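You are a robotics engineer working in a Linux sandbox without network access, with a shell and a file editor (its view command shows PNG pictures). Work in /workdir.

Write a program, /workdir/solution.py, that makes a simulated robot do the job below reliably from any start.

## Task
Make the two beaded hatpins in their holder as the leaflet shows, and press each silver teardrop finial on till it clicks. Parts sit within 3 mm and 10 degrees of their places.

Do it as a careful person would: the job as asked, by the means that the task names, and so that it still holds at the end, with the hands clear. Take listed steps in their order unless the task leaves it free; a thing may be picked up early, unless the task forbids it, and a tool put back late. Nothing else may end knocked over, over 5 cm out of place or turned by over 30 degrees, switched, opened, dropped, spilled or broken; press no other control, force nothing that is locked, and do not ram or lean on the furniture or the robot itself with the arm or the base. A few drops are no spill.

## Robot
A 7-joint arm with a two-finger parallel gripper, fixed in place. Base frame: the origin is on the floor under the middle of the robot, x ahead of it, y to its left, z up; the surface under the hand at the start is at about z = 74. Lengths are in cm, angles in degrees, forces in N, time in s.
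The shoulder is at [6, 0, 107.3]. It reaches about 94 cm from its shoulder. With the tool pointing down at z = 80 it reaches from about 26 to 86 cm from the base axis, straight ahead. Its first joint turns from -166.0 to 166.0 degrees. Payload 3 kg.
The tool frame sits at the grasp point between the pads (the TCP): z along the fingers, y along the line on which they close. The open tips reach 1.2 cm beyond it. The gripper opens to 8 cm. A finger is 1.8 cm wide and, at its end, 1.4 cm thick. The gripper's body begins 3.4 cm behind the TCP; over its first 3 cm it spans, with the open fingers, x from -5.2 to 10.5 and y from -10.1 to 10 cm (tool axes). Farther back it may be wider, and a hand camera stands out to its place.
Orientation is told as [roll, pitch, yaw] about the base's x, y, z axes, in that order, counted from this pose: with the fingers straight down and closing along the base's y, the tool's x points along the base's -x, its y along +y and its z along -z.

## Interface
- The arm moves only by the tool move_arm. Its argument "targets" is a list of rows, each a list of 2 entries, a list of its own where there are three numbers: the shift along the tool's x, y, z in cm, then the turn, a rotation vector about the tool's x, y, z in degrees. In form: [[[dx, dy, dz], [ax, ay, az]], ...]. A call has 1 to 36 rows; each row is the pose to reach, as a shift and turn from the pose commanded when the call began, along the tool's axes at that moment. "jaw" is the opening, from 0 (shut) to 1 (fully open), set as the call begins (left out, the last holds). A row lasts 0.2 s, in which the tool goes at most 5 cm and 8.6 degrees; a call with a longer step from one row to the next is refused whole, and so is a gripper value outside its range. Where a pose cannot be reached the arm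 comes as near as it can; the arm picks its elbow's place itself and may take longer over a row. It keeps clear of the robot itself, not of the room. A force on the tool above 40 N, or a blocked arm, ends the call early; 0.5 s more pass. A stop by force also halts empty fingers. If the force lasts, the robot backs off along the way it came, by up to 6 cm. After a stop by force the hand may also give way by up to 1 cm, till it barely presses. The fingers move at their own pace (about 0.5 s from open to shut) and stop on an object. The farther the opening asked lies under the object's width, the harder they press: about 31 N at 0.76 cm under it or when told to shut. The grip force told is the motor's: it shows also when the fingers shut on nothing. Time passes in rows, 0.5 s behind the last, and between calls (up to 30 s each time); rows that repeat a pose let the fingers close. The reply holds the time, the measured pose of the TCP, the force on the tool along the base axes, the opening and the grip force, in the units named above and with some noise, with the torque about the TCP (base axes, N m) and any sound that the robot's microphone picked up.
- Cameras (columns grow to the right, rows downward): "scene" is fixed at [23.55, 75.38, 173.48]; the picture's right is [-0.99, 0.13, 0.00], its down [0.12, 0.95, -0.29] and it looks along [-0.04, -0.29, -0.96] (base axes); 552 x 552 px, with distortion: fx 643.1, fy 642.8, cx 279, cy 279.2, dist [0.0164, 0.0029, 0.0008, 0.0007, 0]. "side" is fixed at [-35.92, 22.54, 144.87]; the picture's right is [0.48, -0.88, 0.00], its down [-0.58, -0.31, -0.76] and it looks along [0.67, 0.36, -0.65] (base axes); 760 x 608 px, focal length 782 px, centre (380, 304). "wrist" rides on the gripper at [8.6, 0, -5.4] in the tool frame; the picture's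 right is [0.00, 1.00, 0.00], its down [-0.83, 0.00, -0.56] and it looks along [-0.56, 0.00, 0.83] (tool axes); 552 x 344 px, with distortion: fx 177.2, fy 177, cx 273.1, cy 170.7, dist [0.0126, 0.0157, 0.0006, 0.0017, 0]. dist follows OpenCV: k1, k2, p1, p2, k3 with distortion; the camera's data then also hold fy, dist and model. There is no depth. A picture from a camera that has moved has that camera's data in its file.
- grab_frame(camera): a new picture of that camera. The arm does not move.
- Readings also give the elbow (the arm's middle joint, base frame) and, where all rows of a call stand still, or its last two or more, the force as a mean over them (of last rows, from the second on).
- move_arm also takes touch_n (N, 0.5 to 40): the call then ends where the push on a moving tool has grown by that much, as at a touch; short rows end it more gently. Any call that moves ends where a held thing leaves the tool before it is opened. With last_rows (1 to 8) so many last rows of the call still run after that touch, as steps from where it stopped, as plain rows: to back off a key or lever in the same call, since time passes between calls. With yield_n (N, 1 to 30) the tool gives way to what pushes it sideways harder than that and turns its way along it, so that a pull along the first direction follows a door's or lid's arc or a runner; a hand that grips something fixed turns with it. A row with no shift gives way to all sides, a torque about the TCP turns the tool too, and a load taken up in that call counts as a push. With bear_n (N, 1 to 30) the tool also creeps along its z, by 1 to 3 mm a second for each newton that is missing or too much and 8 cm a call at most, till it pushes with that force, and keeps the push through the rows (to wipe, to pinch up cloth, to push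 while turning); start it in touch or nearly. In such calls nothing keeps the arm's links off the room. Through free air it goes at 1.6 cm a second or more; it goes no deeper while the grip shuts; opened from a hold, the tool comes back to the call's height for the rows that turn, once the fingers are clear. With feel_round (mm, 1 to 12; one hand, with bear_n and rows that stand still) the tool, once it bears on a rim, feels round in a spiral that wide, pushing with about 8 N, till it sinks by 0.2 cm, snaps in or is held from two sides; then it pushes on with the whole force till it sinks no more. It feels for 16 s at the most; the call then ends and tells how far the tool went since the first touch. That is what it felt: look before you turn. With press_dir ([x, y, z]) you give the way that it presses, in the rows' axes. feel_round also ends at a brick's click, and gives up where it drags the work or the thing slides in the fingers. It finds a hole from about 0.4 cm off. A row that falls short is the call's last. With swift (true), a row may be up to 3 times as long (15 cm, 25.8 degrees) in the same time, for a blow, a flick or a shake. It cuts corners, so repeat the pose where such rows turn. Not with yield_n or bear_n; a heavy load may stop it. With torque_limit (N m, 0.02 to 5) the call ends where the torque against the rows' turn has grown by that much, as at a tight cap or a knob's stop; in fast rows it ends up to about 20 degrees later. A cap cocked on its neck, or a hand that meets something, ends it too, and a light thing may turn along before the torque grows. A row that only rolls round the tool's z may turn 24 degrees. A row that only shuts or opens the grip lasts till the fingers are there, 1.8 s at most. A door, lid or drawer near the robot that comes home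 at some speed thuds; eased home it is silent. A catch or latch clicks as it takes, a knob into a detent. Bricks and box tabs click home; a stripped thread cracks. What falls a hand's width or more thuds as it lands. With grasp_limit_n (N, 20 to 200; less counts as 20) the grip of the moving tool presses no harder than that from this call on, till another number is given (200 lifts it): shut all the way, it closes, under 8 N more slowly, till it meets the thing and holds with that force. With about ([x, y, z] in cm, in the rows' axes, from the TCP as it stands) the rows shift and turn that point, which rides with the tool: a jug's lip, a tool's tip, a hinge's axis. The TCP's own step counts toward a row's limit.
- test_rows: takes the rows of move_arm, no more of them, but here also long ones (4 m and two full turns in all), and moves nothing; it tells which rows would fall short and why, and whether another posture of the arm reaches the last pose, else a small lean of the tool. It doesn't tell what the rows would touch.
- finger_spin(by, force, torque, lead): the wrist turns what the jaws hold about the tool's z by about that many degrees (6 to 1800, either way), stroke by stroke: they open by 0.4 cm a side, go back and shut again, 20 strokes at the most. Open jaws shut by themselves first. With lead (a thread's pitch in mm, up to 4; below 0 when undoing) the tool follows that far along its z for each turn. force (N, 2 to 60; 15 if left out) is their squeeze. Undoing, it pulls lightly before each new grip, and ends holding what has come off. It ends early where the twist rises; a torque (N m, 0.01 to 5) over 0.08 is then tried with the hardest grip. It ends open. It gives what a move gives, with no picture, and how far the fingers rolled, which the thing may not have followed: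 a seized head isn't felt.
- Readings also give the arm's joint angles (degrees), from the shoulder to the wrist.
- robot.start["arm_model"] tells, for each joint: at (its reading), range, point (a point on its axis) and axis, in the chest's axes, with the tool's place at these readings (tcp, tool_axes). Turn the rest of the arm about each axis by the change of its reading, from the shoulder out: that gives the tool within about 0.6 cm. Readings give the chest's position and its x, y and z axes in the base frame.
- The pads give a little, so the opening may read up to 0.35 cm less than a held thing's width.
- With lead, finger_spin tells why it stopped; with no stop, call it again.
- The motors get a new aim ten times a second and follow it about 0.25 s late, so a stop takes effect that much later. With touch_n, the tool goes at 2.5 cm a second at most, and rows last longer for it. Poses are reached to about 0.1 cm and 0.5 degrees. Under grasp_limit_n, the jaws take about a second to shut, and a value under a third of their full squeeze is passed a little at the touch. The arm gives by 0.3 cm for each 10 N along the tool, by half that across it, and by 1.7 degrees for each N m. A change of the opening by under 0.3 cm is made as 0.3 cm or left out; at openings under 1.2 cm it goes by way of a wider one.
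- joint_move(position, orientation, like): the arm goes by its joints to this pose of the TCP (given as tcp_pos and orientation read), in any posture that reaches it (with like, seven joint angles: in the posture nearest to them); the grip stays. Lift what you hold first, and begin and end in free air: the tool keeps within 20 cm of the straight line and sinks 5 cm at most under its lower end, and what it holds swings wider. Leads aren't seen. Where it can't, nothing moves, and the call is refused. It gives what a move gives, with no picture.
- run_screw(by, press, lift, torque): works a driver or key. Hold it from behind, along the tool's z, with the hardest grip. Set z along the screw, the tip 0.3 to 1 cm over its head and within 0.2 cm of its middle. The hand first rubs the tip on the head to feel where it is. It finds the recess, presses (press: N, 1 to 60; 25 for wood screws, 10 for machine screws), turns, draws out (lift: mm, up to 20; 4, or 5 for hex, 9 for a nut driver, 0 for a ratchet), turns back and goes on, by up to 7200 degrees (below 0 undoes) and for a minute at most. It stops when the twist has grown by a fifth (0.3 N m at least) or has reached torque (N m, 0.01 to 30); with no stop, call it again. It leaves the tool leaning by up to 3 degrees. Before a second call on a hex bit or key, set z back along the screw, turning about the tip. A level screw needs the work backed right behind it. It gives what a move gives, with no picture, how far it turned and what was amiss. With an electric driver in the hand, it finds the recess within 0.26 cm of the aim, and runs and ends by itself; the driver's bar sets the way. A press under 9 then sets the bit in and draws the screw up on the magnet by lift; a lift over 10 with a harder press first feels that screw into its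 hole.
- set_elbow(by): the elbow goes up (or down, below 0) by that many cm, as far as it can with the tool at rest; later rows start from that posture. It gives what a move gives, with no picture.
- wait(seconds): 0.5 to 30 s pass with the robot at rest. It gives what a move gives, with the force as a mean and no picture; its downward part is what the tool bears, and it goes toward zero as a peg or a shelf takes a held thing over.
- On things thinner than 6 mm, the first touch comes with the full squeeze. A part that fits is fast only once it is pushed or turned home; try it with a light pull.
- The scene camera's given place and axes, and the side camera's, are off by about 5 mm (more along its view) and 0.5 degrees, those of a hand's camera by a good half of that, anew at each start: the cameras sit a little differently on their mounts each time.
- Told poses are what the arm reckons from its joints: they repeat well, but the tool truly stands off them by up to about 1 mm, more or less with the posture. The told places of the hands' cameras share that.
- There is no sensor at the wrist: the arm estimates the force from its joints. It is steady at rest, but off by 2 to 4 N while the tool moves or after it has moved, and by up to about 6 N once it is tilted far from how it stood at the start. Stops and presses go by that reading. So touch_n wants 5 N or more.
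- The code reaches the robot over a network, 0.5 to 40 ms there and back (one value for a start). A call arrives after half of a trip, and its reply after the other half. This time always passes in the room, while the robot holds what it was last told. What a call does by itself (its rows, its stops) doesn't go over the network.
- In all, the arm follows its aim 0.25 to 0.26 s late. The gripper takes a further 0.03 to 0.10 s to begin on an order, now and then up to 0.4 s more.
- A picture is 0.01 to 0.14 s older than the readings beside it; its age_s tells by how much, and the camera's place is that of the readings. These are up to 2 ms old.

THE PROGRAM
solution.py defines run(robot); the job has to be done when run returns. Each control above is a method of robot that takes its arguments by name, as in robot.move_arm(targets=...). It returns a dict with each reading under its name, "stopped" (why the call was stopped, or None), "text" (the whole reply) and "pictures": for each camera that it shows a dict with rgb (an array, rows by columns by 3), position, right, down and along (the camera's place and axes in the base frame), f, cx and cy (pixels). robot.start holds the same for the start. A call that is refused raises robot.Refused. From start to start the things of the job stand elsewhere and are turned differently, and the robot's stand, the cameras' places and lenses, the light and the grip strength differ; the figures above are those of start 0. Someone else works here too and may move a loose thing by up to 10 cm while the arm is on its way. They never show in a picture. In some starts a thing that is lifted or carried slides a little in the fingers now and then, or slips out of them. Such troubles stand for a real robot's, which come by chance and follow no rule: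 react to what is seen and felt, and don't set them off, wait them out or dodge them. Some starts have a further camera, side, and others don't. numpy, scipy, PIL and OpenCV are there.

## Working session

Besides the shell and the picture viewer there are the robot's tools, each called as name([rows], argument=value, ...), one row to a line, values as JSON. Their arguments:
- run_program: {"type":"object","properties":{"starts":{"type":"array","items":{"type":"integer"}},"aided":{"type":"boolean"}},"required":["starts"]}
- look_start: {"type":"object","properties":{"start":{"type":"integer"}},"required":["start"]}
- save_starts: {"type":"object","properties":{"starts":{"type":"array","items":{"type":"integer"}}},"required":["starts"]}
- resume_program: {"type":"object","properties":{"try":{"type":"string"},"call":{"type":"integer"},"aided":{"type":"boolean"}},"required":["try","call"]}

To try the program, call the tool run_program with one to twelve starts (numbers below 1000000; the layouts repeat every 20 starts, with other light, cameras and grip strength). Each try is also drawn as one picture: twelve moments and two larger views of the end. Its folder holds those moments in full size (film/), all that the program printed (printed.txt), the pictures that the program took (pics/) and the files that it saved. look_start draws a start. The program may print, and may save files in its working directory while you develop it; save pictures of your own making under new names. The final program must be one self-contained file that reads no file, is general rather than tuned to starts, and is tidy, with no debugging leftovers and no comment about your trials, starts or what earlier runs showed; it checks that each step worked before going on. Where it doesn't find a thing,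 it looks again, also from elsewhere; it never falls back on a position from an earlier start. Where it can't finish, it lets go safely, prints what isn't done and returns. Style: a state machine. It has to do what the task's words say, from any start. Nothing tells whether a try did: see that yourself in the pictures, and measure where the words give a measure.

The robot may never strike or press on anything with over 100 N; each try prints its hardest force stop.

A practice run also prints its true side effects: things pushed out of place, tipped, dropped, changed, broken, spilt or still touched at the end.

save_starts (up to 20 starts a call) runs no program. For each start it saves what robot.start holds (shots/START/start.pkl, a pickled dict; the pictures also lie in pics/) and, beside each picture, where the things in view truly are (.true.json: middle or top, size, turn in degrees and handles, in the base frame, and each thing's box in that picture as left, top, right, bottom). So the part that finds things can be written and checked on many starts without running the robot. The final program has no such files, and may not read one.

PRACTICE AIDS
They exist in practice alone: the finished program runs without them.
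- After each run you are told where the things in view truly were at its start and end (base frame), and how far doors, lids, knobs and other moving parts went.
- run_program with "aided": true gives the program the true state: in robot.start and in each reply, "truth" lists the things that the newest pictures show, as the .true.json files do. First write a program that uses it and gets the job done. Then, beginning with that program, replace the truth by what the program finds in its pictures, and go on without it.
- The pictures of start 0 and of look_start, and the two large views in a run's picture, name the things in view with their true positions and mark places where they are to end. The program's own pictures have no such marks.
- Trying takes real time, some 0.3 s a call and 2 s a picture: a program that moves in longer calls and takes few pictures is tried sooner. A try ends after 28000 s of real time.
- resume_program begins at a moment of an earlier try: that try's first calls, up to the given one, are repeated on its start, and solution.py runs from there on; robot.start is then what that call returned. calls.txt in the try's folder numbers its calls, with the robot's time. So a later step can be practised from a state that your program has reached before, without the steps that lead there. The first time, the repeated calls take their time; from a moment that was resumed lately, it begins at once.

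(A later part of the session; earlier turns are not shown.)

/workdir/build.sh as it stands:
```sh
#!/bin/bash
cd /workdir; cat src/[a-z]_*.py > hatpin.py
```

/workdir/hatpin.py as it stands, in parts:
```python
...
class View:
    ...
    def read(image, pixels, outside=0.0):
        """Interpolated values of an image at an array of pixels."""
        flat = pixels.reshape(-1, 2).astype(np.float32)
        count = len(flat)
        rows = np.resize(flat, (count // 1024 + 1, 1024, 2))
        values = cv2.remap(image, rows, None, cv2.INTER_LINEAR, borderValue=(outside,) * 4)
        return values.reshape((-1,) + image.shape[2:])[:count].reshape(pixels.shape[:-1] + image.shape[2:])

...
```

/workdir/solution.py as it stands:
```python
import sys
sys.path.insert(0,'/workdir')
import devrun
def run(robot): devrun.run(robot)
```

```bash
cd /workdir; cat src/a_head.py src/e_arm.py
```

```text
"""Make two beaded hatpins in their holder and press their finials home.

The wrist camera is calibrated on the holder's sockets and surveys the table.  Each part is then measured by
fitting its outline to several pictures, gripped in a pose that a height map shows to be free, measured again in
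the hand and put in its place.  A state machine (class Job) runs the steps and checks each of them.

Lengths are in cm, angles in degrees, forces in N; places are in the robot's base frame.
"""
import copy
import warnings
from contextlib import suppress
from dataclasses import dataclass, replace
from functools import cached_property, lru_cache
from itertools import islice, product

import cv2
import numpy as np
from scipy import ndimage
from scipy.optimize import least_squares
from scipy.spatial.transform import Rotation

UP = np.array([0.0, 0.0, 1.0])
NOMINAL_TABLE = 74.0

# The kit.
HOLDER_BASE = (7.8, 4.1, 1.2)           # half length, half width, height
HOLDER_BLOCK = (6.0, 2.2, 5.6)
SOCKET_OFFSET = 3.6
SOCKET_RADIUS = 0.75
BOARD_HEIGHT = 0.8
BEAD_BOARD = (7.5, 8.5)                 # half sizes
PIN_BOARD = (6.5, 7.5)
PIN_BLOCK = (5.0, 1.5, 3.6)
PIN_BLOCK_OFFSET = 3.45
PIN_SPACING = 5.6
PEG_HEIGHT, PEG_RADIUS = 1.3, 0.2
PEG_ROWS = (-5.0, 0.0, 5.0), (-6.0, -0.5, 5.0)
LEAFLET_HALF_WIDTH, LEAFLET_LENGTH, LEAFLET_LEAN = 21.3, 30.0, 29.0
WALL_BEHIND_LEAFLET = 17.0
CLUTTER_HEIGHT = 3.0
TALLEST_PART = 12.8
PIN_RADIUS = 0.12
PIN_FOOT, PIN_TIP = -4.28, 7.02         # from the middle of the collar
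COLLAR_TOP = 0.37
COLLAR_SEATED = 0.48                    # middle of the collar over the socket
COLLAR_STORED = 5.48                    # middle of the collar over the table, in the pin board
FINIAL_LOOSE = 0.55                     # how far a finial goes onto the tip before it is pressed

# The hand, in the tool's axes.
FINGER_TIP, FINGER_HALF_WIDTH, FINGER_THICKNESS = 1.2, 0.9, 1.4
PALM = -3.4
WIDE_OPEN = 8.0
EMPTY = 0.07                            # the opening of shut fingers that hold nothing
VIEWING_OPENING = 7.0                   # leaves the camera a clear view between the fingers

# The arm.
JOINT_MARGIN = 2.5
MOST_RANGE = 0.93                       # share of a joint's range that a planned pose may use
EASY_STRETCH, FULL_STRETCH = 66.6, 71.3     # from shoulder to wrist
ARM_LIFT = np.array([0, -10, 0, 4, 0, 0, 0.0])      # of the joints, raises the hand in any posture
UPRIGHT = np.array([np.nan, -20, np.nan, 55, 0, 40, np.nan])    # joints that draw the arm up over its base
LINK_RADIUS = 7.5
TRAVEL_GAP = 1.8
FREE_AIR_TOUCH = 9.0
LIGHT_TOUCH = 6.0
HARDEST_PRESS = 33.0
STAND_STILL = [[[0, 0, 0], [0, 0, 0]]]


class Trouble(Exception):
    """A step did not work; the state machine decides how to go on."""


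class NoWay(Trouble):
    """The arm cannot get to a pose."""


# ---------------------------------------------------------------------------------------------- geometry

def unit(v):
    v = np.asarray(v, float)
    return v / np.maximum(np.linalg.norm(v, axis=-1, keepdims=True), 1e-12)


def heading(angle):
    return np.array([np.cos(np.radians(angle)), np.sin(np.radians(angle)), 0.0])


def bearing(v):
    return float(np.degrees(np.arctan2(v[1], v[0])))


def wrapped(angle, period=360):
    return (angle + period / 2) % period - period / 2


def angle_between(a, b):
    return np.degrees(np.arccos(np.clip(unit(a) @ unit(b), -1, 1)))


def turn(axis, angle):
    """The rotation about a coordinate axis (0, 1 or 2)."""
    c, s = np.cos(np.radians(angle)), np.sin(np.radians(angle))
    i, j = (axis + 1) % 3, (axis + 2) % 3
    matrix = np.eye(3)
    matrix[i, i], matrix[i, j], matrix[j, i], matrix[j, j] = c, -s, s, c
    return matrix


FINGERS_DOWN = np.diag([-1.0, 1.0, -1.0])


def attitude(yaw, tilt=0.0, roll=0.0):
    """The tool's axes.  The camera looks along `yaw`; a positive tilt raises it, leaning the hand away from it."""
    return turn(2, yaw) @ FINGERS_DOWN @ turn(1, tilt) @ turn(0, roll)


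def tilt_of(up):
    """The tilt at which a direction in the tool's axes points upward."""
    return np.degrees(np.arctan2(up[..., 0], -up[..., 2]))


def cross_axes(axis):
    """Two unit vectors at right angles to an axis and to each other."""
    first = unit(np.cross(axis, np.where(np.abs(axis[..., 2:]) < 0.9, UP, [0.0, 1.0, 0.0])))
    return first, np.cross(axis, first)


def lattice(*ranges):
    return np.stack(np.meshgrid(*ranges, indexing="ij"), -1).reshape(-1, len(ranges))


def span(half, step):
    count = int(round(half / step))
    return np.arange(-count, count + 1) * step


@dataclass
class Frame:
    """A place on the table with a direction."""
    origin: np.ndarray
    yaw: float

    def at(self, along, across, up=0.0):
        return self.origin + np.stack(np.broadcast_arrays(along, across, up), -1) @ turn(2, self.yaw).T

    def local(self, points):
        return (points - self.origin) @ turn(2, self.yaw)

    def covers(self, points, half, margin=0.0):
        return np.all(np.abs(self.local(points)[..., :2]) < np.add(half[:2], margin), -1)


@dataclass
class Pose:
    """A place and the axes of the tool, with the joint angles for it once they are planned."""
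    position: np.ndarray
    axes: np.ndarray
    joints: np.ndarray = None

    def world(self, points):
        return self.position + points @ self.axes.T

    def local(self, points):
        return (points - self.position) @ self.axes

    def orientation(self):
        """Roll, pitch and yaw; with the fingers level, any of the triples that mean the same."""
        with warnings.catch_warnings():
            warnings.simplefilter("ignore")
            return Rotation.from_matrix(self.axes @ FINGERS_DOWN).as_euler("xyz", degrees=True).tolist()

    def shifted(self, shift):
        return Pose(self.position + shift, self.axes, self.joints)

    def raised(self, height):
        return self.shifted(UP * height)


def stacked(poses):
    return np.array([pose.position for pose in poses]), np.array([pose.axes for pose in poses])



# ---------------------------------------------------------------------------------------------- the arm

class Kinematics:
    """The chain of joints, from the model that the robot gives at the start."""

    def __init__(self, start):
        model, chest = start["arm_model"], np.array(start["chest axes"], float)
        self.rest = np.array(model["at"], float)
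        self.low, self.high = np.array(model["range"], float).T + [[JOINT_MARGIN], [-JOINT_MARGIN]]
        self.points = np.array(model["point"]) @ chest + start["chest position"]
        self.hinges = unit(np.array(model["axis"]) @ chest)
        self.skews = np.cross(np.eye(3), self.hinges[:, None])
        self.tool = Pose(np.array(model["tcp"]) @ chest + start["chest position"],
                         Rotation.from_matrix((np.array(model["tool_axes"]) @ chest).T).as_matrix())
        self.shoulder = self.points[0]
        wrist = self.tool.local(self.points[5])
        self.wrist_depth, self.wrist_offset = -wrist[2], np.hypot(*wrist[:2])

    def forward(self, joints):
        """The tool's pose, and a point and the direction of each joint's axis."""
        angles = np.radians(joints - self.rest)[:, None, None]
        turns = np.eye(3) + np.sin(angles) * self.skews + (1 - np.cos(angles)) * self.skews @ self.skews
        rotation, shift = np.eye(3), np.zeros(3)
        points, hinges = np.empty((2, 7, 3))
        for i, point in enumerate(self.points):
            points[i], hinges[i] = rotation @ point + shift, rotation @ self.hinges[i]
            rotation = rotation @ turns[i]
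            shift = points[i] - rotation @ point
        return Pose(rotation @ self.tool.position + shift, rotation @ self.tool.axes, joints), points, hinges

    def links(self, joints):
        """Centres of balls that cover the forearm and the wrist."""
        pose, points, _ = self.forward(joints)
        return np.vstack([np.linspace(points[3], points[5], 6), pose.world(-self.wrist_depth * UP)])

    def stretch(self, positions, axes):
        """The least distance from shoulder to wrist with which poses can be reached."""
        shoulder = np.einsum("...i,...ij->...j", self.shoulder - positions, axes)
        return np.hypot(np.hypot(shoulder[..., 0], shoulder[..., 1]) - self.wrist_offset,
                        shoulder[..., 2] + self.wrist_depth)

    def solve(self, pose, joints):
        """Joint angles for a pose, found from a first guess and kept off the limits; None if there are none."""
        for step in range(45):
            now, points, hinges = self.forward(joints)
            error = np.append((pose.position - now.position) / 30,
                              Rotation.from_matrix(pose.axes @ now.axes.T).as_rotvec())
            if step > 14 and np.abs(error).max() < 1e-3:
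                return joints
            jacobian = np.hstack([np.cross(hinges, now.position - points) / 30, hinges]).T
            inverse = jacobian.T @ np.linalg.inv(jacobian @ jacobian.T + 2e-3 * np.eye(6))
            used = self.range_used(joints)
            wish = -0.3 * used ** 7 - 0.3 * used * (np.arange(7) == 2)
            change = inverse @ error + (wish - inverse @ jacobian @ wish) * (step < 25)
            joints = np.clip(joints + np.degrees(change) / max(1, np.abs(change).max() / 0.4), self.low, self.high)
        return None

    def range_used(self, joints):
        return (2 * joints - self.low - self.high) / (self.high - self.low)

    def plain(self, joints):
        """Whether a posture has the elbow up, the wrist well bent and room in all joints."""
        return joints is not None and abs(joints[2]) < 50 and joints[5] > 12 \
            and np.abs(self.range_used(joints)).max() < MOST_RANGE

    def awkwardness(self, joints):
        """A cost for joints near their limits and for an elbow that is turned out."""
        return 1.5 * np.abs(self.range_used(joints)).max() ** 8 + 0.06 * max(abs(joints[2]) - 15, 0)

    def postures(self, pose, headroom=0.0):
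        """Plain postures for a pose from which the tool can rise by `headroom`."""
        swing = bearing(pose.world(-self.wrist_depth * UP) - self.shoulder)
        for twist in (0, 100, -100):
            guess = np.array([swing, 20, 0, 115, twist, 50, 0.0])
            near = self.forward(guess)[0].axes.T @ pose.axes
            roll = np.degrees(np.arctan2(near[1, 0] - near[0, 1], near[0, 0] + near[1, 1]))
            middle = (self.low[6] + self.high[6]) / 2
            guess[6] = np.clip(middle + wrapped(roll - middle), self.low[6], self.high[6])
            joints = self.solve(pose, guess)
            if self.plain(joints) and (headroom <= 0 or self.plain(self.solve(pose.raised(headroom), joints))):
                yield joints


class Arm:
    """Planned and guarded motions of the robot, and its wrist camera."""

    def __init__(self, robot, space):
        self.robot, self.space = robot, space
        self.reading = robot.start
        self.kinematics = Kinematics(robot.start)
        told = View(robot.start["pictures"]["wrist"])
        self.lever = (told.eye - self.pose.position) @ told.axes
        self.camera = self.pose.local(told.eye)
        self.mount = np.zeros(6)
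        self.load = np.zeros((0, 3))        # points of the held part, in the tool's axes
        self.clicks = 0

    @property
    def pose(self):
        axes = Rotation.from_euler("xyz", self.reading["orientation"], degrees=True).as_matrix() @ FINGERS_DOWN
        return Pose(np.array(self.reading["tcp_pos"], float), axes, np.array(self.reading["joint angles"], float))

    @property
    def opening(self):
        return self.reading["opening"]

    @property
    def holding(self):
        return len(self.load) > 0

    @property
    def force(self):
        return np.array(self.reading.get("mean force", self.reading["ft_force"]), float)

    def look(self):
        """A wrist picture, placed by the tool's readings and with the hand masked out."""
        picture = self.listen(self.robot.grab_frame(camera="wrist"))["pictures"]["wrist"]
        place = self.pose.position + View(picture).axes @ self.lever
        view = View(dict(picture, position=place), self.mount)
        view.tool, view.space = self.pose, self.space
        for box in finger_boxes(self.opening) + [((-2.2, 2.2), (-10.2, 10.2), (-5.0, PALM))]:
            view.hide(box_points(*box, step=1.5))
        return view

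    # Single calls.

    def listen(self, reply):
        self.clicks += any(sound in str(reply.get("heard")) for sound in ("snap", "click"))
        return reply

    def call(self, control, **arguments):
        """Returns whether the call was stopped.  Raises if a held part has left the fingers."""
        try:
            self.reading = self.listen(control(**arguments))
        except self.robot.Refused as refusal:
            raise NoWay(f"the robot refused a move ({refusal})") from refusal
        if self.holding and (self.opening < EMPTY or "left the tool" in str(self.reading["stopped"])):
            self.let_go_of_load()
            raise Trouble("the part slipped out of the fingers")
        return bool(self.reading["stopped"])

    def let_go_of_load(self):
        self.load = np.zeros((0, 3))

    def move(self, goal, step=2.5, **options):
        """One straight move, with `step` cm to a row."""
        shift = self.pose.local(goal.position)
        twist = Rotation.from_matrix(self.pose.axes.T @ goal.axes).as_rotvec(degrees=True)
        count = int(np.clip(np.ceil(max(np.linalg.norm(shift) / step, np.linalg.norm(twist) / 6)), 1, 34))
        rows = [[(shift * k / count).tolist(), (twist * k / count).tolist()] for k in range(1, count + 1)]
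        return self.call(self.robot.move_arm, targets=rows + rows[-1:] * 2, **options)

    def set_jaw(self, opening):
        self.let_go_of_load()
        self.call(self.robot.move_arm, targets=STAND_STILL * 3, jaw=min(opening / WIDE_OPEN, 1.0))

    def shut(self, width):
        """Shut the fingers on a part of about this width, little by little while they are far from it."""
        for opening in np.arange(self.opening - 0.6, width + 0.8, -0.6):
            self.set_jaw(opening)
        for _ in range(3):
            if not self.call(self.robot.move_arm, targets=STAND_STILL * 5, jaw=0.0):
                return

    # Motions.

    def settle(self, goal, tolerance=0.07):
        """Move through free air, again while the tool falls short."""
        for _ in range(4):
            pose = self.pose
            if np.linalg.norm(goal.position - pose.position) + 4 * np.linalg.norm(goal.axes - pose.axes) \
                    < tolerance + 0.03:
                return
            self.move(goal)
        if np.linalg.norm(goal.position - self.pose.position) > tolerance + 0.5:
            raise Trouble("the arm does not reach its pose")

    def lower(self, goal):
        """Go down through air that should be free, ready to stop at a touch."""
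        for _ in range(2):
            if not self.move(goal, step=1.5, touch_n=FREE_AIR_TOUCH):
                return
            self.settle(self.pose.raised(1.0), 0.3)
        raise Trouble("the hand met something on its way down")

    def feel(self, goal, slack, step=0.12):
        """Go down slowly until a touch; returns whether the tool came within `slack` of the goal's height."""
        for _ in range(2):
            self.move(goal, step=step, touch_n=LIGHT_TOUCH)
            if self.pose.position[2] < goal.position[2] + slack:
                return True
        return False

    def land(self, goal, slack, step=0.2):
        """Like `feel`, but ends out of touch, so that the fingers do not scrape as they open or shut."""
        unloaded = self.force[2]
        arrived = self.feel(goal, slack, step)
        if self.reading["stopped"] or self.force[2] > unloaded + 2.5:
            self.move(self.pose.raised(0.08))
        return arrived

    def hand_points(self, opening):
        return np.vstack([HAND_BODY, finger_points(opening), self.load])

    def links_free(self, joints):
        return self.space.gap(self.kinematics.links(joints), far=LINK_RADIUS + 1).min() > LINK_RADIUS

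    def way_free(self, first, last, least_gap=TRAVEL_GAP):
        """Whether the arm can go straight by its joints from one posture to another."""
        points = self.hand_points(self.opening)
        count = 2 + int(np.abs(last - first) @ [0.6, 0.6, 0.4, 0.4, 0.2, 0.2, 0.12])
        way = np.linspace(first, last, count)
        for joints in way[np.argsort(-np.abs(np.arange(count) - count / 2), kind="stable")]:
            pose = self.kinematics.forward(joints)[0]
            if self.space.gap(pose.world(points)).min() < least_gap or not self.links_free(joints):
                return False
        return True

    def swing(self, joints, goal, splits=2):
        """Go straight by the joints from a posture to a planned pose, in legs along which the tool strays little."""
        start, middle = (self.kinematics.forward(angles)[0] for angles in (joints, (joints + goal.joints) / 2))
        stray = middle.position - (start.position + goal.position) / 2
        if np.linalg.norm(stray) < 6 and stray[2] > -1.5 and np.all(np.abs(goal.joints - joints) < [70] * 6 + [150]):
            try:
                if self.call(self.robot.joint_move, position=goal.position.tolist(), orientation=goal.orientation(),
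                             like=goal.joints.tolist()):
                    raise Trouble("the arm was stopped on its way")
                return
            except NoWay:
                if not splits:
                    raise
                splits -= 1
        self.swing(joints, middle, splits)
        self.swing(middle.joints, goal, splits)

    def rungs(self, pose):
        """Free poses straight over a pose, from the lowest up, as far as the arm can follow."""
        points, joints, rungs = self.hand_points(self.opening), pose.joints, []
        for rise in np.arange(0, max(self.space.table + 42 - pose.position[2], 1), 1.5):
            rung = pose.raised(rise)
            if self.space.gap(rung.world(points)).min() >= TRAVEL_GAP:
                joints = rung.joints = self.kinematics.solve(rung, joints) if rise else joints
                if joints is None or abs(joints[2]) > abs(pose.joints[2]) + 25:
                    break
                rungs.append(rung)
        return rungs

    def route(self, start, goal):
        """The lowest free way from over one pose to over another, as poses between which the joints go straight."""
        ladders = self.rungs(start), self.rungs(goal)
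        if all(ladders):
            heights = np.arange(min(start.position[2], goal.position[2]), self.space.table + 43, 1.5)
            levels = {tuple(min(np.searchsorted([rung.position[2] for rung in ladder], height - 0.1), len(ladder) - 1)
                            for ladder in ladders) for height in heights}
            routes = [[ladder[level] for ladder, level in zip(ladders, pair)] for pair in sorted(levels)]
            first, last = routes[-1]
            for count in (1, 2, 3, 4):
                lifted = (self.kinematics.forward(pose.joints + count * ARM_LIFT)[0] for pose in (first, last))
                routes.append([first, *lifted, last])
            for route in routes:
                if all(self.way_free(here.joints, there.joints) for here, there in zip(route, route[1:])):
                    return route
        raise NoWay("there is no free way for the arm")

    def travel(self, goal, opening=None):
        """Straight up, across at the lowest free height, and straight down to a planned pose."""
        if opening is not None:
            self.set_jaw(opening)
        for _ in range(4):
            first, *route = self.route(self.pose, goal)
            self.settle(first, 0.4)
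            # On the way up the arm places its elbow itself, so the way across is checked from its true posture.
            if self.way_free(self.pose.joints, route[0].joints, TRAVEL_GAP - 0.6):
                break
        else:
            raise NoWay("there is no free way for the arm")
        for pose in route:
            self.swing(self.pose.joints, pose)
        if route[-1].position[2] > goal.position[2] + 0.1:
            self.lower(goal)

    def come_round(self, goal):
        """Back away, stand the arm upright and turn it toward a planned pose: the way past the mast on the stand."""
        away = self.pose.joints
        away[0] += 30 * np.sign(away[0] + away[2] - goal.joints[0])
        for joints in away, *(np.where(np.isnan(UPRIGHT), ends, UPRIGHT) for ends in (away, goal.joints)):
            self.swing(self.pose.joints, self.kinematics.forward(joints)[0])

    def withdraw(self):
        """Go straight up until the hand is clear, and open it wide."""
        pose, points = self.pose, self.hand_points(VIEWING_OPENING)
        height = next((rise for rise in np.arange(0, 30, 0.5)
                       if self.space.gap(pose.raised(rise).world(points)).min() > TRAVEL_GAP), 30)
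        if height:
            self.settle(pose.raised(height), 0.4)
        if abs(self.opening - VIEWING_OPENING) > 0.5:
            self.set_jaw(VIEWING_OPENING)

    def stand_back(self):
        """Leave the hand open and well above the work."""
        self.withdraw()
        rungs = self.rungs(self.pose)[:10]
        if rungs:
            self.move(rungs[-1])

    # Planning.

    def risk(self, points, least_gap, ignore=()):
        """A cost for coming near to things; infinite if nearer than `least_gap`."""
        gap = self.space.gap(points, ignore).min()
        return np.inf if gap < least_gap else 1.5 * max(0.0, least_gap + 1.0 - gap)

    def choose(self, positions, axes, costs, risk):
        """The index and the planned pose of the cheapest candidate within reach; `risk(i, pose)` adds to its cost."""
        stretch = self.kinematics.stretch(positions, axes)
        strain = 0.4 * np.maximum(stretch - EASY_STRETCH, 0) + 6 * np.maximum(stretch - (FULL_STRETCH - 0.7), 0)
        costs = np.where(stretch < FULL_STRETCH, costs + strain, np.inf)
        best, lowest, postures = None, np.inf, {}
        for i in np.argsort(costs):
            if costs[i] >= lowest:
                break
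            pose = Pose(positions[i], axes[i])
            key = (np.round(pose.position / 2).tobytes(), pose.axes.tobytes())
            cost = np.inf if postures.get(key, True) is None else costs[i] + risk(i, pose)
            if cost >= lowest:
                continue
            if key not in postures:
                headroom = self.space.table + TALLEST_PART + TRAVEL_GAP + 1.5 - pose.world(HAND_BODY)[:, 2].min()
                postures[key] = next(filter(self.links_free, self.kinematics.postures(pose, headroom)), None)
            pose.joints = postures[key]
            if pose.joints is not None:
                cost += self.kinematics.awkwardness(pose.joints)
                if cost < lowest:
                    best, lowest = (i, pose), cost
        return best

    def look_at(self, target, yaw, slant, distance, tilt=0.0, leeway=20):
        """Take a picture of a place from about the given direction and distance, or from as near as is free."""
        if self.opening < VIEWING_OPENING - 0.5:
            self.withdraw()
        options = lattice(span(leeway, 10), [0, -15, 15], [0, 15, 30, -12, -24], [0, 2, 4, 7, 10, 14])
        axes = np.array([attitude(yaw + a, tilt + t) for a, _, t, _ in options])
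        slants = np.radians(slant + options[:, 1:2])
        backwards = -np.array([heading(yaw + a) for a in options[:, 0]])
        eyes = target + (distance + options[:, 3:]) * (np.sin(slants) * backwards + np.cos(slants) * UP)
        costs = np.abs(options) @ [0.03, 0.05, 0.03, 0.35] + 0.05 * np.maximum(-tilt - options[:, 2], 0)
        costs[~self.space.in_sight(eyes, target - 0.3 * UP)] = np.inf
        costs[slant + options[:, 1] + tilt + options[:, 2] > 55] = np.inf
        points = self.hand_points(self.opening)
        chosen = self.choose(eyes - axes @ self.camera, axes, costs,
                             lambda i, pose: self.risk(pose.world(points), TRAVEL_GAP))
        return chosen and self.look_from(chosen[1])

    def look_from(self, pose):
        """A picture from a planned pose; None if the arm cannot get there."""
        try:
            self.travel(pose)
        except NoWay:
            return None
        return self.look()
```

```bash
cd /workdir; cat src/i_plan.py src/h_kit.py
```

```text
# ---------------------------------------------------------------------------------------------- plans

TIP_CLEARANCE = 0.1                     # of the fingertips over what the part lies on
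BODY_GAP = 0.5
HAND_REACH = 16.0                       # things farther from a part are not in the hand's way
BOARD_SLIDE = 3.5


@dataclass
class Margins:
    """How much room a grasp has to leave, and which grasps are considered."""
    body: float                         # round the gripper's body
    finger: float                       # round the fingers
    rooms: tuple                        # between a finger and the part on the way down, each with its cost
    tilts: range
    asides: tuple = (0.0,)              # of the part from the hand's middle; the shutting fingers push it there


ROOMY = Margins(BODY_GAP, 0.15, ((0.55, 0.0), (0.28, 1.5)), range(-25, 51, 5))
TIGHT = Margins(0.25, 0.04, ((0.45, 0.0), (0.2, 1.5)), range(-30, 66, 5), (0.0, -1.3, 1.3, -2.6, 2.6))


@dataclass
class Grasp:
    pose: Pose
    opening: float                      # on the way down
    width: float                        # once the fingers have shut
    held: Fit                           # the part, in the tool's axes


def finger_drop(held_centre, tilt):
    """How far the fingertips reach below a point given in the tool's axes."""
    sine, cosine = np.sin(np.radians(tilt)), np.cos(np.radians(tilt))
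    return (FINGER_TIP - held_centre[..., 2]) * cosine + FINGER_HALF_WIDTH * np.abs(sine) + held_centre[..., 0] * sine


def entry_depth(stack, kind, held):
    """How far a part can be led into the socket or onto the pin; None if that is too little."""
    if kind is HATPIN:
        return -PIN_FOOT - COLLAR_SEATED
    overhang = max(finger_drop(held.centre, tilt_of(held.axis)) + kind.shape.bottom, 0)
    room = PIN_TIP - stack.filled() - overhang
    depth, least = (min(room, FINIAL_LOOSE), FINIAL_LOOSE - 0.03) if kind is FINIAL else (min(room - 0.25, 2.6), 1.2)
    return depth if depth >= least else None


def entry_pose(stack, kind, held, axes):
    """The pose in which the lower end of the held part just meets the socket or the pin's tip."""
    mouth = held.centre + kind.shape.bottom * held.axis
    return Pose((stack.socket if kind is HATPIN else stack.at(PIN_TIP)) - axes @ mouth, axes)


def stations(entry, kind):
    """Two poses over the entry and to its sides, from which the camera sees both the part and its place.

    A hand that lies level has its fingers between the camera and the pin, so it goes farther aside.
    """
    raised = entry.raised(3.6 if kind is FINIAL else 2.2)
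    aside = np.interp(tilt_of(entry.axes[2]), [45, 70], [4.0, 7.5])
    return [raised.shifted(side * aside * entry.axes[:, 1]) for side in (-1, 1)]


class Planner:
    """Chooses how to grip a part, how to put it in, and where to put it down."""

    def __init__(self, arm, holder):
        self.arm, self.space, self.holder = arm, arm.space, holder

    def azimuth(self, place):
        return bearing(place - self.arm.kinematics.shoulder)

    @staticmethod
    def closings(kind, fit, direct):
        """Ways to close on a part: (yaw, height on its axis, whether from end to end, cost)."""
        shape, along = kind.shape, bearing(fit.axis)
        if angle_between(fit.axis, UP) < 14:
            return [(yaw, shape.handles[0], False, 0.0) for yaw in np.arange(0, 360, 10 if direct else 7.5)]
        ways = []
        for yaw in np.arange(0, 360, 7.5):
            skew = abs(wrapped(yaw, 180))
            if skew < 10 or (skew < 50 and not direct and kind is not HATPIN):
                ways += [(along + yaw, handle, False, 0.12 * skew)
                         for handle in (shape.handles if direct else shape.makeshifts)]
            elif not direct and kind is not HATPIN:
                ways.append((along + yaw, (shape.top + shape.bottom) / 2, True, 2.5 + 0.15 * (90 - skew)))
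        return ways

    def grasp_options(self, kind, fit, direct, margins):
        """Grasps that keep the fingertips over what the part lies on, each with a cost."""
        shape = kind.shape
        height = shape.lift(fit.axis) - TIP_CLEARANCE
        for (yaw, handle, endwise, cost), tilt, aside in product(self.closings(kind, fit, direct), margins.tilts,
                                                                 margins.asides):
            axes, point = attitude(yaw, tilt), fit.centre + handle * fit.axis
            rough = Pose(point - axes @ [0, aside, 0.9], axes)
            if self.arm.kinematics.stretch(rough.position, axes) > FULL_STRETCH + 0.8 \
                    or self.space.gap(rough.world(HAND_BODY[::7]), far=0).min() < -0.8:
                continue
            axis = fit.axis @ axes
            extents = shape.radii * np.hypot(axis[0], axis[2]) + np.abs((shape.heights - handle) * axis[1])
            extent = extents[np.abs(shape.heights - handle) < 1.6].max() + abs(aside)
            axis = unit(axis * ([0, 1, 0] if endwise else [1, 0, 1]))
            width = shape.top - shape.bottom if endwise else kind.width
            cost += 0.004 * abs(wrapped(yaw - self.azimuth(point))) + 0.03 * abs(tilt - 5) + 0.8 * abs(aside)
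            for across, back, (room, cramped) in product((0, -0.28, 0.28, -0.55, 0.55), (0, 0.25, 0.5), margins.rooms):
                spare = height + handle * fit.axis[2] - finger_drop(np.array([across, 0, FINGER_TIP]), tilt)
                depth = max(FINGER_TIP - spare / np.cos(np.radians(tilt)), 0.3) + back
                margin = min(FINGER_TIP - depth, FINGER_HALF_WIDTH - abs(across))
                if margin > 0.1 and 2 * (extent + room) < WIDE_OPEN:
                    held = Fit(np.array([across, 0, depth]) - handle * axis, axis)
                    yield (Grasp(Pose(point - axes @ [across, aside, depth], axes), 2 * (extent + room), width, held),
                           cost + cramped + 0.45 / margin + abs(across))

    def finger_risk(self, grasp, part, least_gap):
        """A cost for the fingers coming near to other things as they shut."""
        widths = np.linspace(grasp.opening, grasp.width, 2 + int((grasp.opening - grasp.width) / 2.8))
        points = grasp.pose.world(np.vstack([finger_points(round(width, 1)) for width in widths]))
        if self.space.gap(points, [part], 0.5).min() < min(least_gap, TIP_CLEARANCE / 2):
            return np.inf
        aside = self.space.gap(points + 0.5 * UP, [part], 0.55).min()
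        return np.inf if aside < least_gap else 6 * (0.55 - aside)

    def grasp(self, part, stack=None, margins=ROOMY):
        """The best grasp from which the part can go straight to the stack or, without a stack, be put down."""
        kind, options, placeable = part.kind, [], {}
        for grasp, cost in self.grasp_options(kind, part.fit, stack is not None, margins):
            if stack:
                if kind.shape.two_sided and tilt_of(grasp.held.axis) > 50:
                    grasp.held.axis = -grasp.held.axis
                tilt = tilt_of(grasp.held.axis)
                if not -85 < tilt < 95 or entry_depth(stack, kind, grasp.held) is None:
                    continue
                cost += 0.03 * max(-tilt - 50, 0) + 3.0 * (tilt > 50)
            options.append((grasp, cost))

        def risk(i, pose):
            grasp = options[i][0]
            cost = self.finger_risk(grasp, part, margins.finger)
            if cost < np.inf:
                cost += self.arm.risk(pose.world(HAND_BODY), margins.body, [part])
            if cost < np.inf and stack:
                key = round(tilt_of(grasp.held.axis) / 5), round(np.linalg.norm(grasp.held.centre) / 2)
                if key not in placeable:
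                    placeable[key] = self.entry(stack, kind, grasp.held) is not None
                cost += 0 if placeable[key] else np.inf
            return cost

        chosen = options and self.arm.choose(*stacked([grasp.pose for grasp, _ in options]),
                                             np.array([cost for _, cost in options]), risk)
        return replace(options[chosen[0]][0], pose=chosen[1]) if chosen else None

    def any_grasp(self, part):
        """A grasp with which the part can be moved, with little room if need be."""
        return self.grasp(part) or self.grasp(part, margins=TIGHT)

    def hemmed_in_later(self, part, stacks):
        """Whether the finished hatpins would leave too little room to take a part."""
        things = self.space.things
        self.space.things = {name: thing for name, thing in things.items() if isinstance(name, str)}
        for stack in stacks:
            self.space.things[stack.name] = replace(stack.column(FINIAL), radius=1.9, tip_radius=1.9)
        try:
            return self.grasp(part) is None
        finally:
            self.space.things = things

    def entry(self, stack, kind, held):
        """The best pose from which to lead a held part into its place."""
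        depth = entry_depth(stack, kind, held)
        if depth is None:
            return None
        swings = span(180, 10)[1:]
        entries = [entry_pose(stack, kind, held, attitude(self.holder.yaw + 90 + swing, tilt_of(held.axis)))
                   for swing in swings]
        hand = np.vstack([HAND_BODY, finger_points(kind.width + 1)])
        loaded = np.vstack([hand, held.centre + kind.shape.surface(held.axis[None], 8)[0]])

        def risk(i, pose):
            cost = self.arm.risk(pose.raised(-depth).world(hand), BODY_GAP + 0.3, [stack.name])
            first, last = stations(pose, kind)
            for share in np.linspace(0, 1, 5) if cost < np.inf else ():
                cost += self.arm.risk(first.shifted(share * (last.position - first.position)).world(loaded), 1.0) / 5
            return cost

        costs = 0.008 * np.abs(swings) + 2.5 * np.sin(np.radians(swings)) ** 8
        chosen = self.arm.choose(*stacked(entries), costs, risk)
        return chosen and chosen[1]

    def resting_pose(self, kind, held, tilt):
        """A pose that puts a held part on a free piece of the table, with its bore turned to the robot."""
        spots = self.holder.at(*lattice(span(22, 2), np.arange(-17, -8, 1.5)).T)
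        room = self.space.gap(spots, ["floor"], 8.0)
        poses, costs = [], []
        for spot, free in sorted(zip(spots, room), key=lambda pair: -pair[1])[:40]:
            for swing in span(180, 15)[1:]:
                axes = attitude(self.azimuth(spot) + swing, tilt)
                axis = axes @ held.axis
                askew = wrapped(bearing(axis) - self.azimuth(spot) - 20, 180 if kind.shape.two_sided else 360)
                poses.append(Pose(spot + kind.shape.lift(axis) * UP - axes @ held.centre, axes))
                way = np.linalg.norm((spot - self.arm.pose.position)[:2])
                costs.append(0.025 * abs(askew) * np.hypot(*axis[:2]) + 0.002 * abs(swing) - 0.7 * min(free, 6)
                             + 0.1 * self.holder.local(spot)[1] + 0.04 * way)
        points = self.arm.hand_points(self.arm.opening + 1.2)

        def risk(i, pose):
            return self.arm.risk(pose.world(points), 1.0, ["floor"]) + self.arm.risk(pose.world(HAND_BODY), BODY_GAP)

        chosen = self.arm.choose(*stacked(poses), np.array(costs), risk)
        return chosen and chosen[1]

    def board_slide(self, part):
        """A grasp on the pin block and a shift that takes the pin board away from a part; None if there are none."""
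        block, board = self.space.things["pin block"], self.space.things["pin board"].frame
        if block.aside(part.fit.centre) > HAND_REACH:
            return None
        corners = board.at(*lattice([-PIN_BOARD[0], PIN_BOARD[0]], span(PIN_BOARD[1], 0.5)).T)
        away = board.yaw - 90 * np.sign(block.frame.local(part.fit.centre)[1])
        neighbours = [self.space.things[name] for name in ("holder base", "leaflet")]
        shifts = [shift for shift in (BOARD_SLIDE * heading(away + swing) for swing in (0, 25, -25))
                  if min(thing.gap(corners + shift).min() for thing in neighbours) > 0.3]
        if not shifts:
            return None
        options = lattice([0, 180], span(30, 10), span(3, 1))
        poses = [Pose(block.frame.at(along, 0, PIN_BLOCK[2] - 0.3), attitude(board.yaw + yaw, tilt))
                 for yaw, tilt, along in options]
        opening = 2 * PIN_BLOCK[1] + 1.6

        def risk(i, pose):
            points = pose.world(self.arm.hand_points(opening))
            return self.arm.risk(np.vstack([points, points + shifts[0]]), BODY_GAP, ["pin block"])

        chosen = self.arm.choose(*stacked(poses), np.abs(options) @ [0, 0.03, 0.3], risk)
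        return chosen and (Grasp(chosen[1], opening, 2 * PIN_BLOCK[1], None), shifts[0])

    def pose_over(self, stack, height, yaws):
        """A pose with the fingers straight down, so high over the finial's middle; early `yaws` are preferred."""
        place = stack.socket + (COLLAR_SEATED + stack.seat(FINIAL) + height) * UP
        poses = [Pose(place, attitude(self.holder.yaw + 90 + yaw)) for yaw in yaws]
        chosen = self.arm.choose(*stacked(poses), 0.1 * np.arange(len(yaws)),
                                 lambda i, pose: self.arm.risk(pose.world(HAND_BODY), TRAVEL_GAP, [stack.name]))
        if chosen is None:
            raise Trouble(f"the finial of the {stack.name} is out of reach")
        return chosen[1]


# ---------------------------------------------------------------------------------------------- the parts

@dataclass(frozen=True, eq=False)
class Kind:
    """A kind of part.

    `hue` is its red and its blue over its green, as logarithms and counted from the table's colour; `shade` is the
    range of its brightness over its surroundings; `width` is the opening at which the fingers hold it.
    """
    name: str
    shape: Turned
    width: float
    hue: tuple
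    shade: tuple = (-np.inf, np.inf)

    def hue_error(self, colour):
        return max(np.linalg.norm(colour[[0, 2]] - colour[1] - self.hue) - 0.15, 0.0)

    def rating(self, fit, colour, rise):
        return fit.score - 0.6 * self.hue_error(colour) - 0.4 * abs(np.clip(rise, *self.shade) - rise)


HATPIN = Kind("hatpin", PIN, 0.23, (0.28, -0.55))
GOLD = Kind("gold fluted bead", FLUTED, 1.36, (0.3, -0.66))
RED = Kind("red faceted bead", FACETED, 2.07, (0.9, 0.04))
PURPLE = Kind("purple faceted bead", FACETED, 2.07, (0.45, 0.58))
SPARE = Kind("spare green bead", FACETED, 2.07, (-0.38, -0.4))
WHITE = Kind("glass pearl", PEARL, 1.48, (0.13, -0.14), (0.0, np.inf))
TEAL = Kind("teal barrel bead", BARREL, 1.25, (-0.55, -0.06))
BLACK = Kind("black barrel bead", BARREL, 1.25, (0.03, -0.02), (-np.inf, -0.3))
FINIAL = Kind("silver finial", TEARDROP, 1.09, (0.09, -0.08), (-0.2, np.inf))
SMALL_KINDS = [GOLD, RED, PURPLE, SPARE, WHITE, TEAL, BLACK, FINIAL]

# The leaflet's steps: the parts for the left and the right socket, as seen from the robot.
LEAFLET = [(HATPIN, HATPIN), (GOLD, TEAL), (RED, GOLD), (WHITE, PURPLE), (BLACK, WHITE), (FINIAL, FINIAL)]


@dataclass(eq=False)
class Part:
    """Something seen on the table: how well it agrees with each kind, and its pose as the likeliest one."""
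    ratings: dict
    fit: Fit
    slot: int = None                    # of the pin board, for a pin that stands there

    @classmethod
    def identify(cls, views, place, kinds, space, cloth):
        fits = {shape: fit_resting(shape, views, place, space, 0.6, False) for shape in {kind.shape for kind in kinds}}
        tints = {shape: tint(shape, views, fit, cloth) for shape, fit in fits.items()}
        ratings = {kind: kind.rating(fits[kind.shape], *tints[kind.shape]) for kind in kinds}
        return cls(ratings, fits[max(ratings, key=ratings.get).shape])

    @property
    def kind(self):
        return max(self.ratings, key=self.ratings.get)

    @property
    def rating(self):
        return self.ratings[self.kind]

    def shift_in(self, view):
        """How far a new picture moves the part from its known place.  Raises if the part has gone."""
        shape, fit = self.kind.shape, self.fit
        outline = fit.centre + shape.silhouette(fit.axis[None], fit.centre - view.eye)[0][0]
        if view.sees(outline).mean() < 0.8:
            return np.zeros(3)
        seen = matches(shape, [view], fit.centre, fit.axis[None], level_shifts(0.24, 0.04), FINE)[0]
        if seen.score < 0.05:
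            raise Trouble(f"the {self.kind.name} has gone from its place")
        return (seen.centre - fit.centre) / 2 * (seen.score > fit.score / 2)

    def column(self):
        shape, centre, axis = self.kind.shape, self.fit.centre, self.fit.axis
        middle = Frame(centre + axis * (shape.top + shape.bottom) / 2, bearing(axis))
        reach = np.hypot(*axis[:2]) * (shape.top - shape.bottom) / 2
        return Column(middle, (max(reach - shape.radius / 2, 0), 0), centre[2] + shape.lift(-axis), shape.radius)


class Stack:
    """A socket of the holder and what has been put there.  Heights are counted from the middle of the collar."""

    def __init__(self, side, socket):
        self.name, self.socket = f"{side} hatpin", socket
        self.kinds = []
        self.pin = Fit(socket + COLLAR_SEATED * UP, UP)

    def filled(self, count=None):
        """The top of the first so many parts, the finial aside."""
        return COLLAR_TOP + sum(2 * kind.shape.top for kind in self.kinds[:count] if kind.shape.two_sided)

    def seat(self, kind, count=None):
        """Where the middle of a part belongs that follows the first so many."""
        if kind is HATPIN:
            return 0.0
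        return (PIN_TIP - FINIAL_LOOSE if kind is FINIAL else self.filled(count)) - kind.shape.bottom

    def at(self, height):
        return self.pin.centre + height * self.pin.axis

    def measure(self, views):
        """Find how the pin leans, by its bare end and its uppermost part."""
        last = self.kinds[-1]
        shape = Pin(COLLAR if last is HATPIN else last.shape, self.seat(last, -1), self.filled())
        self.pin = fit_standing_pin(shape, views, self.socket + COLLAR_SEATED * UP, 0.14)

    def locate(self, views):
        """Correct the place of the empty socket, if the views show it clearly."""
        fit = fit_socket(views, self.socket, 0.16)
        if fit.score > 0.25:
            self.socket = fit.centre

    def evidence(self, views, kind, cloth):
        """How well the views agree with a part of this kind on top of the others."""
        if kind is HATPIN:
            self.pin = fit_standing_pin(Pin(COLLAR, bare=COLLAR_TOP), views, self.socket + COLLAR_SEATED * UP, 0.14)
            return self.pin.score
        shifts = lattice(span(0.24, 0.08), span(0.24, 0.08), span(0.16, 0.08))
        fit = matches(kind.shape, views, self.at(self.seat(kind)), self.pin.axis[None], shifts, FINE)[0]
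        return fit.score - 0.6 * kind.hue_error(tint(kind.shape, views, fit, cloth)[0])

    def has_risen(self, before, after, most):
        """Whether the collar and the beads stand higher, by up to `most`, in the later of two views from one pose."""
        heights, asides = lattice(np.arange(-0.3, self.filled(), 0.1), span(0.4, 0.1)).T[..., None]
        seated, gains = self.at(heights) + asides * before.axes[:, 0], []
        for rise in np.arange(0.6, most + 0.1, 0.1):
            points = seated + rise * UP
            points = points[after.sees(points) & before.sees(points) & before.sees(points - rise * UP)]
            if len(points) > 15:
                still, risen = (np.abs(after.colour(points) - before.colour(points - shift * UP)).mean()
                                for shift in (0, rise))
                gains.append(still - risen)
        return max(gains, default=0.0) > 0.05

    def column(self, kind):
        """The room that it takes once a part of this kind is on it."""
        top, tip_radius = (self.seat(FINIAL) + TEARDROP.top + 0.2, 0.9) if kind is FINIAL else (PIN_TIP, 0.45)
        shoulder = self.filled() + kind.shape.two_sided * 2 * kind.shape.top
        return Spire(Frame(self.socket, 0.0), (0.0, 0.0), self.at(top)[2], 0.7 if kind is HATPIN else 1.2,
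                     self.at(shoulder)[2], tip_radius)
```

```bash
cd /workdir; ./build.sh; cp hatpin.py solution.py; cp hatpin.py hatpin_v9.py; python3 -c "import ast;ast.parse(open('solution.py').read())"; grep -n -i "truth\|open(\|pickle\|np.load\|imwrite\|save" solution.py; awk 'length>120' solution.py | wc -l; md5sum solution.py
```

```text
0
612ebbfe311cb7a6fc6a13438c13cb24  solution.py
```

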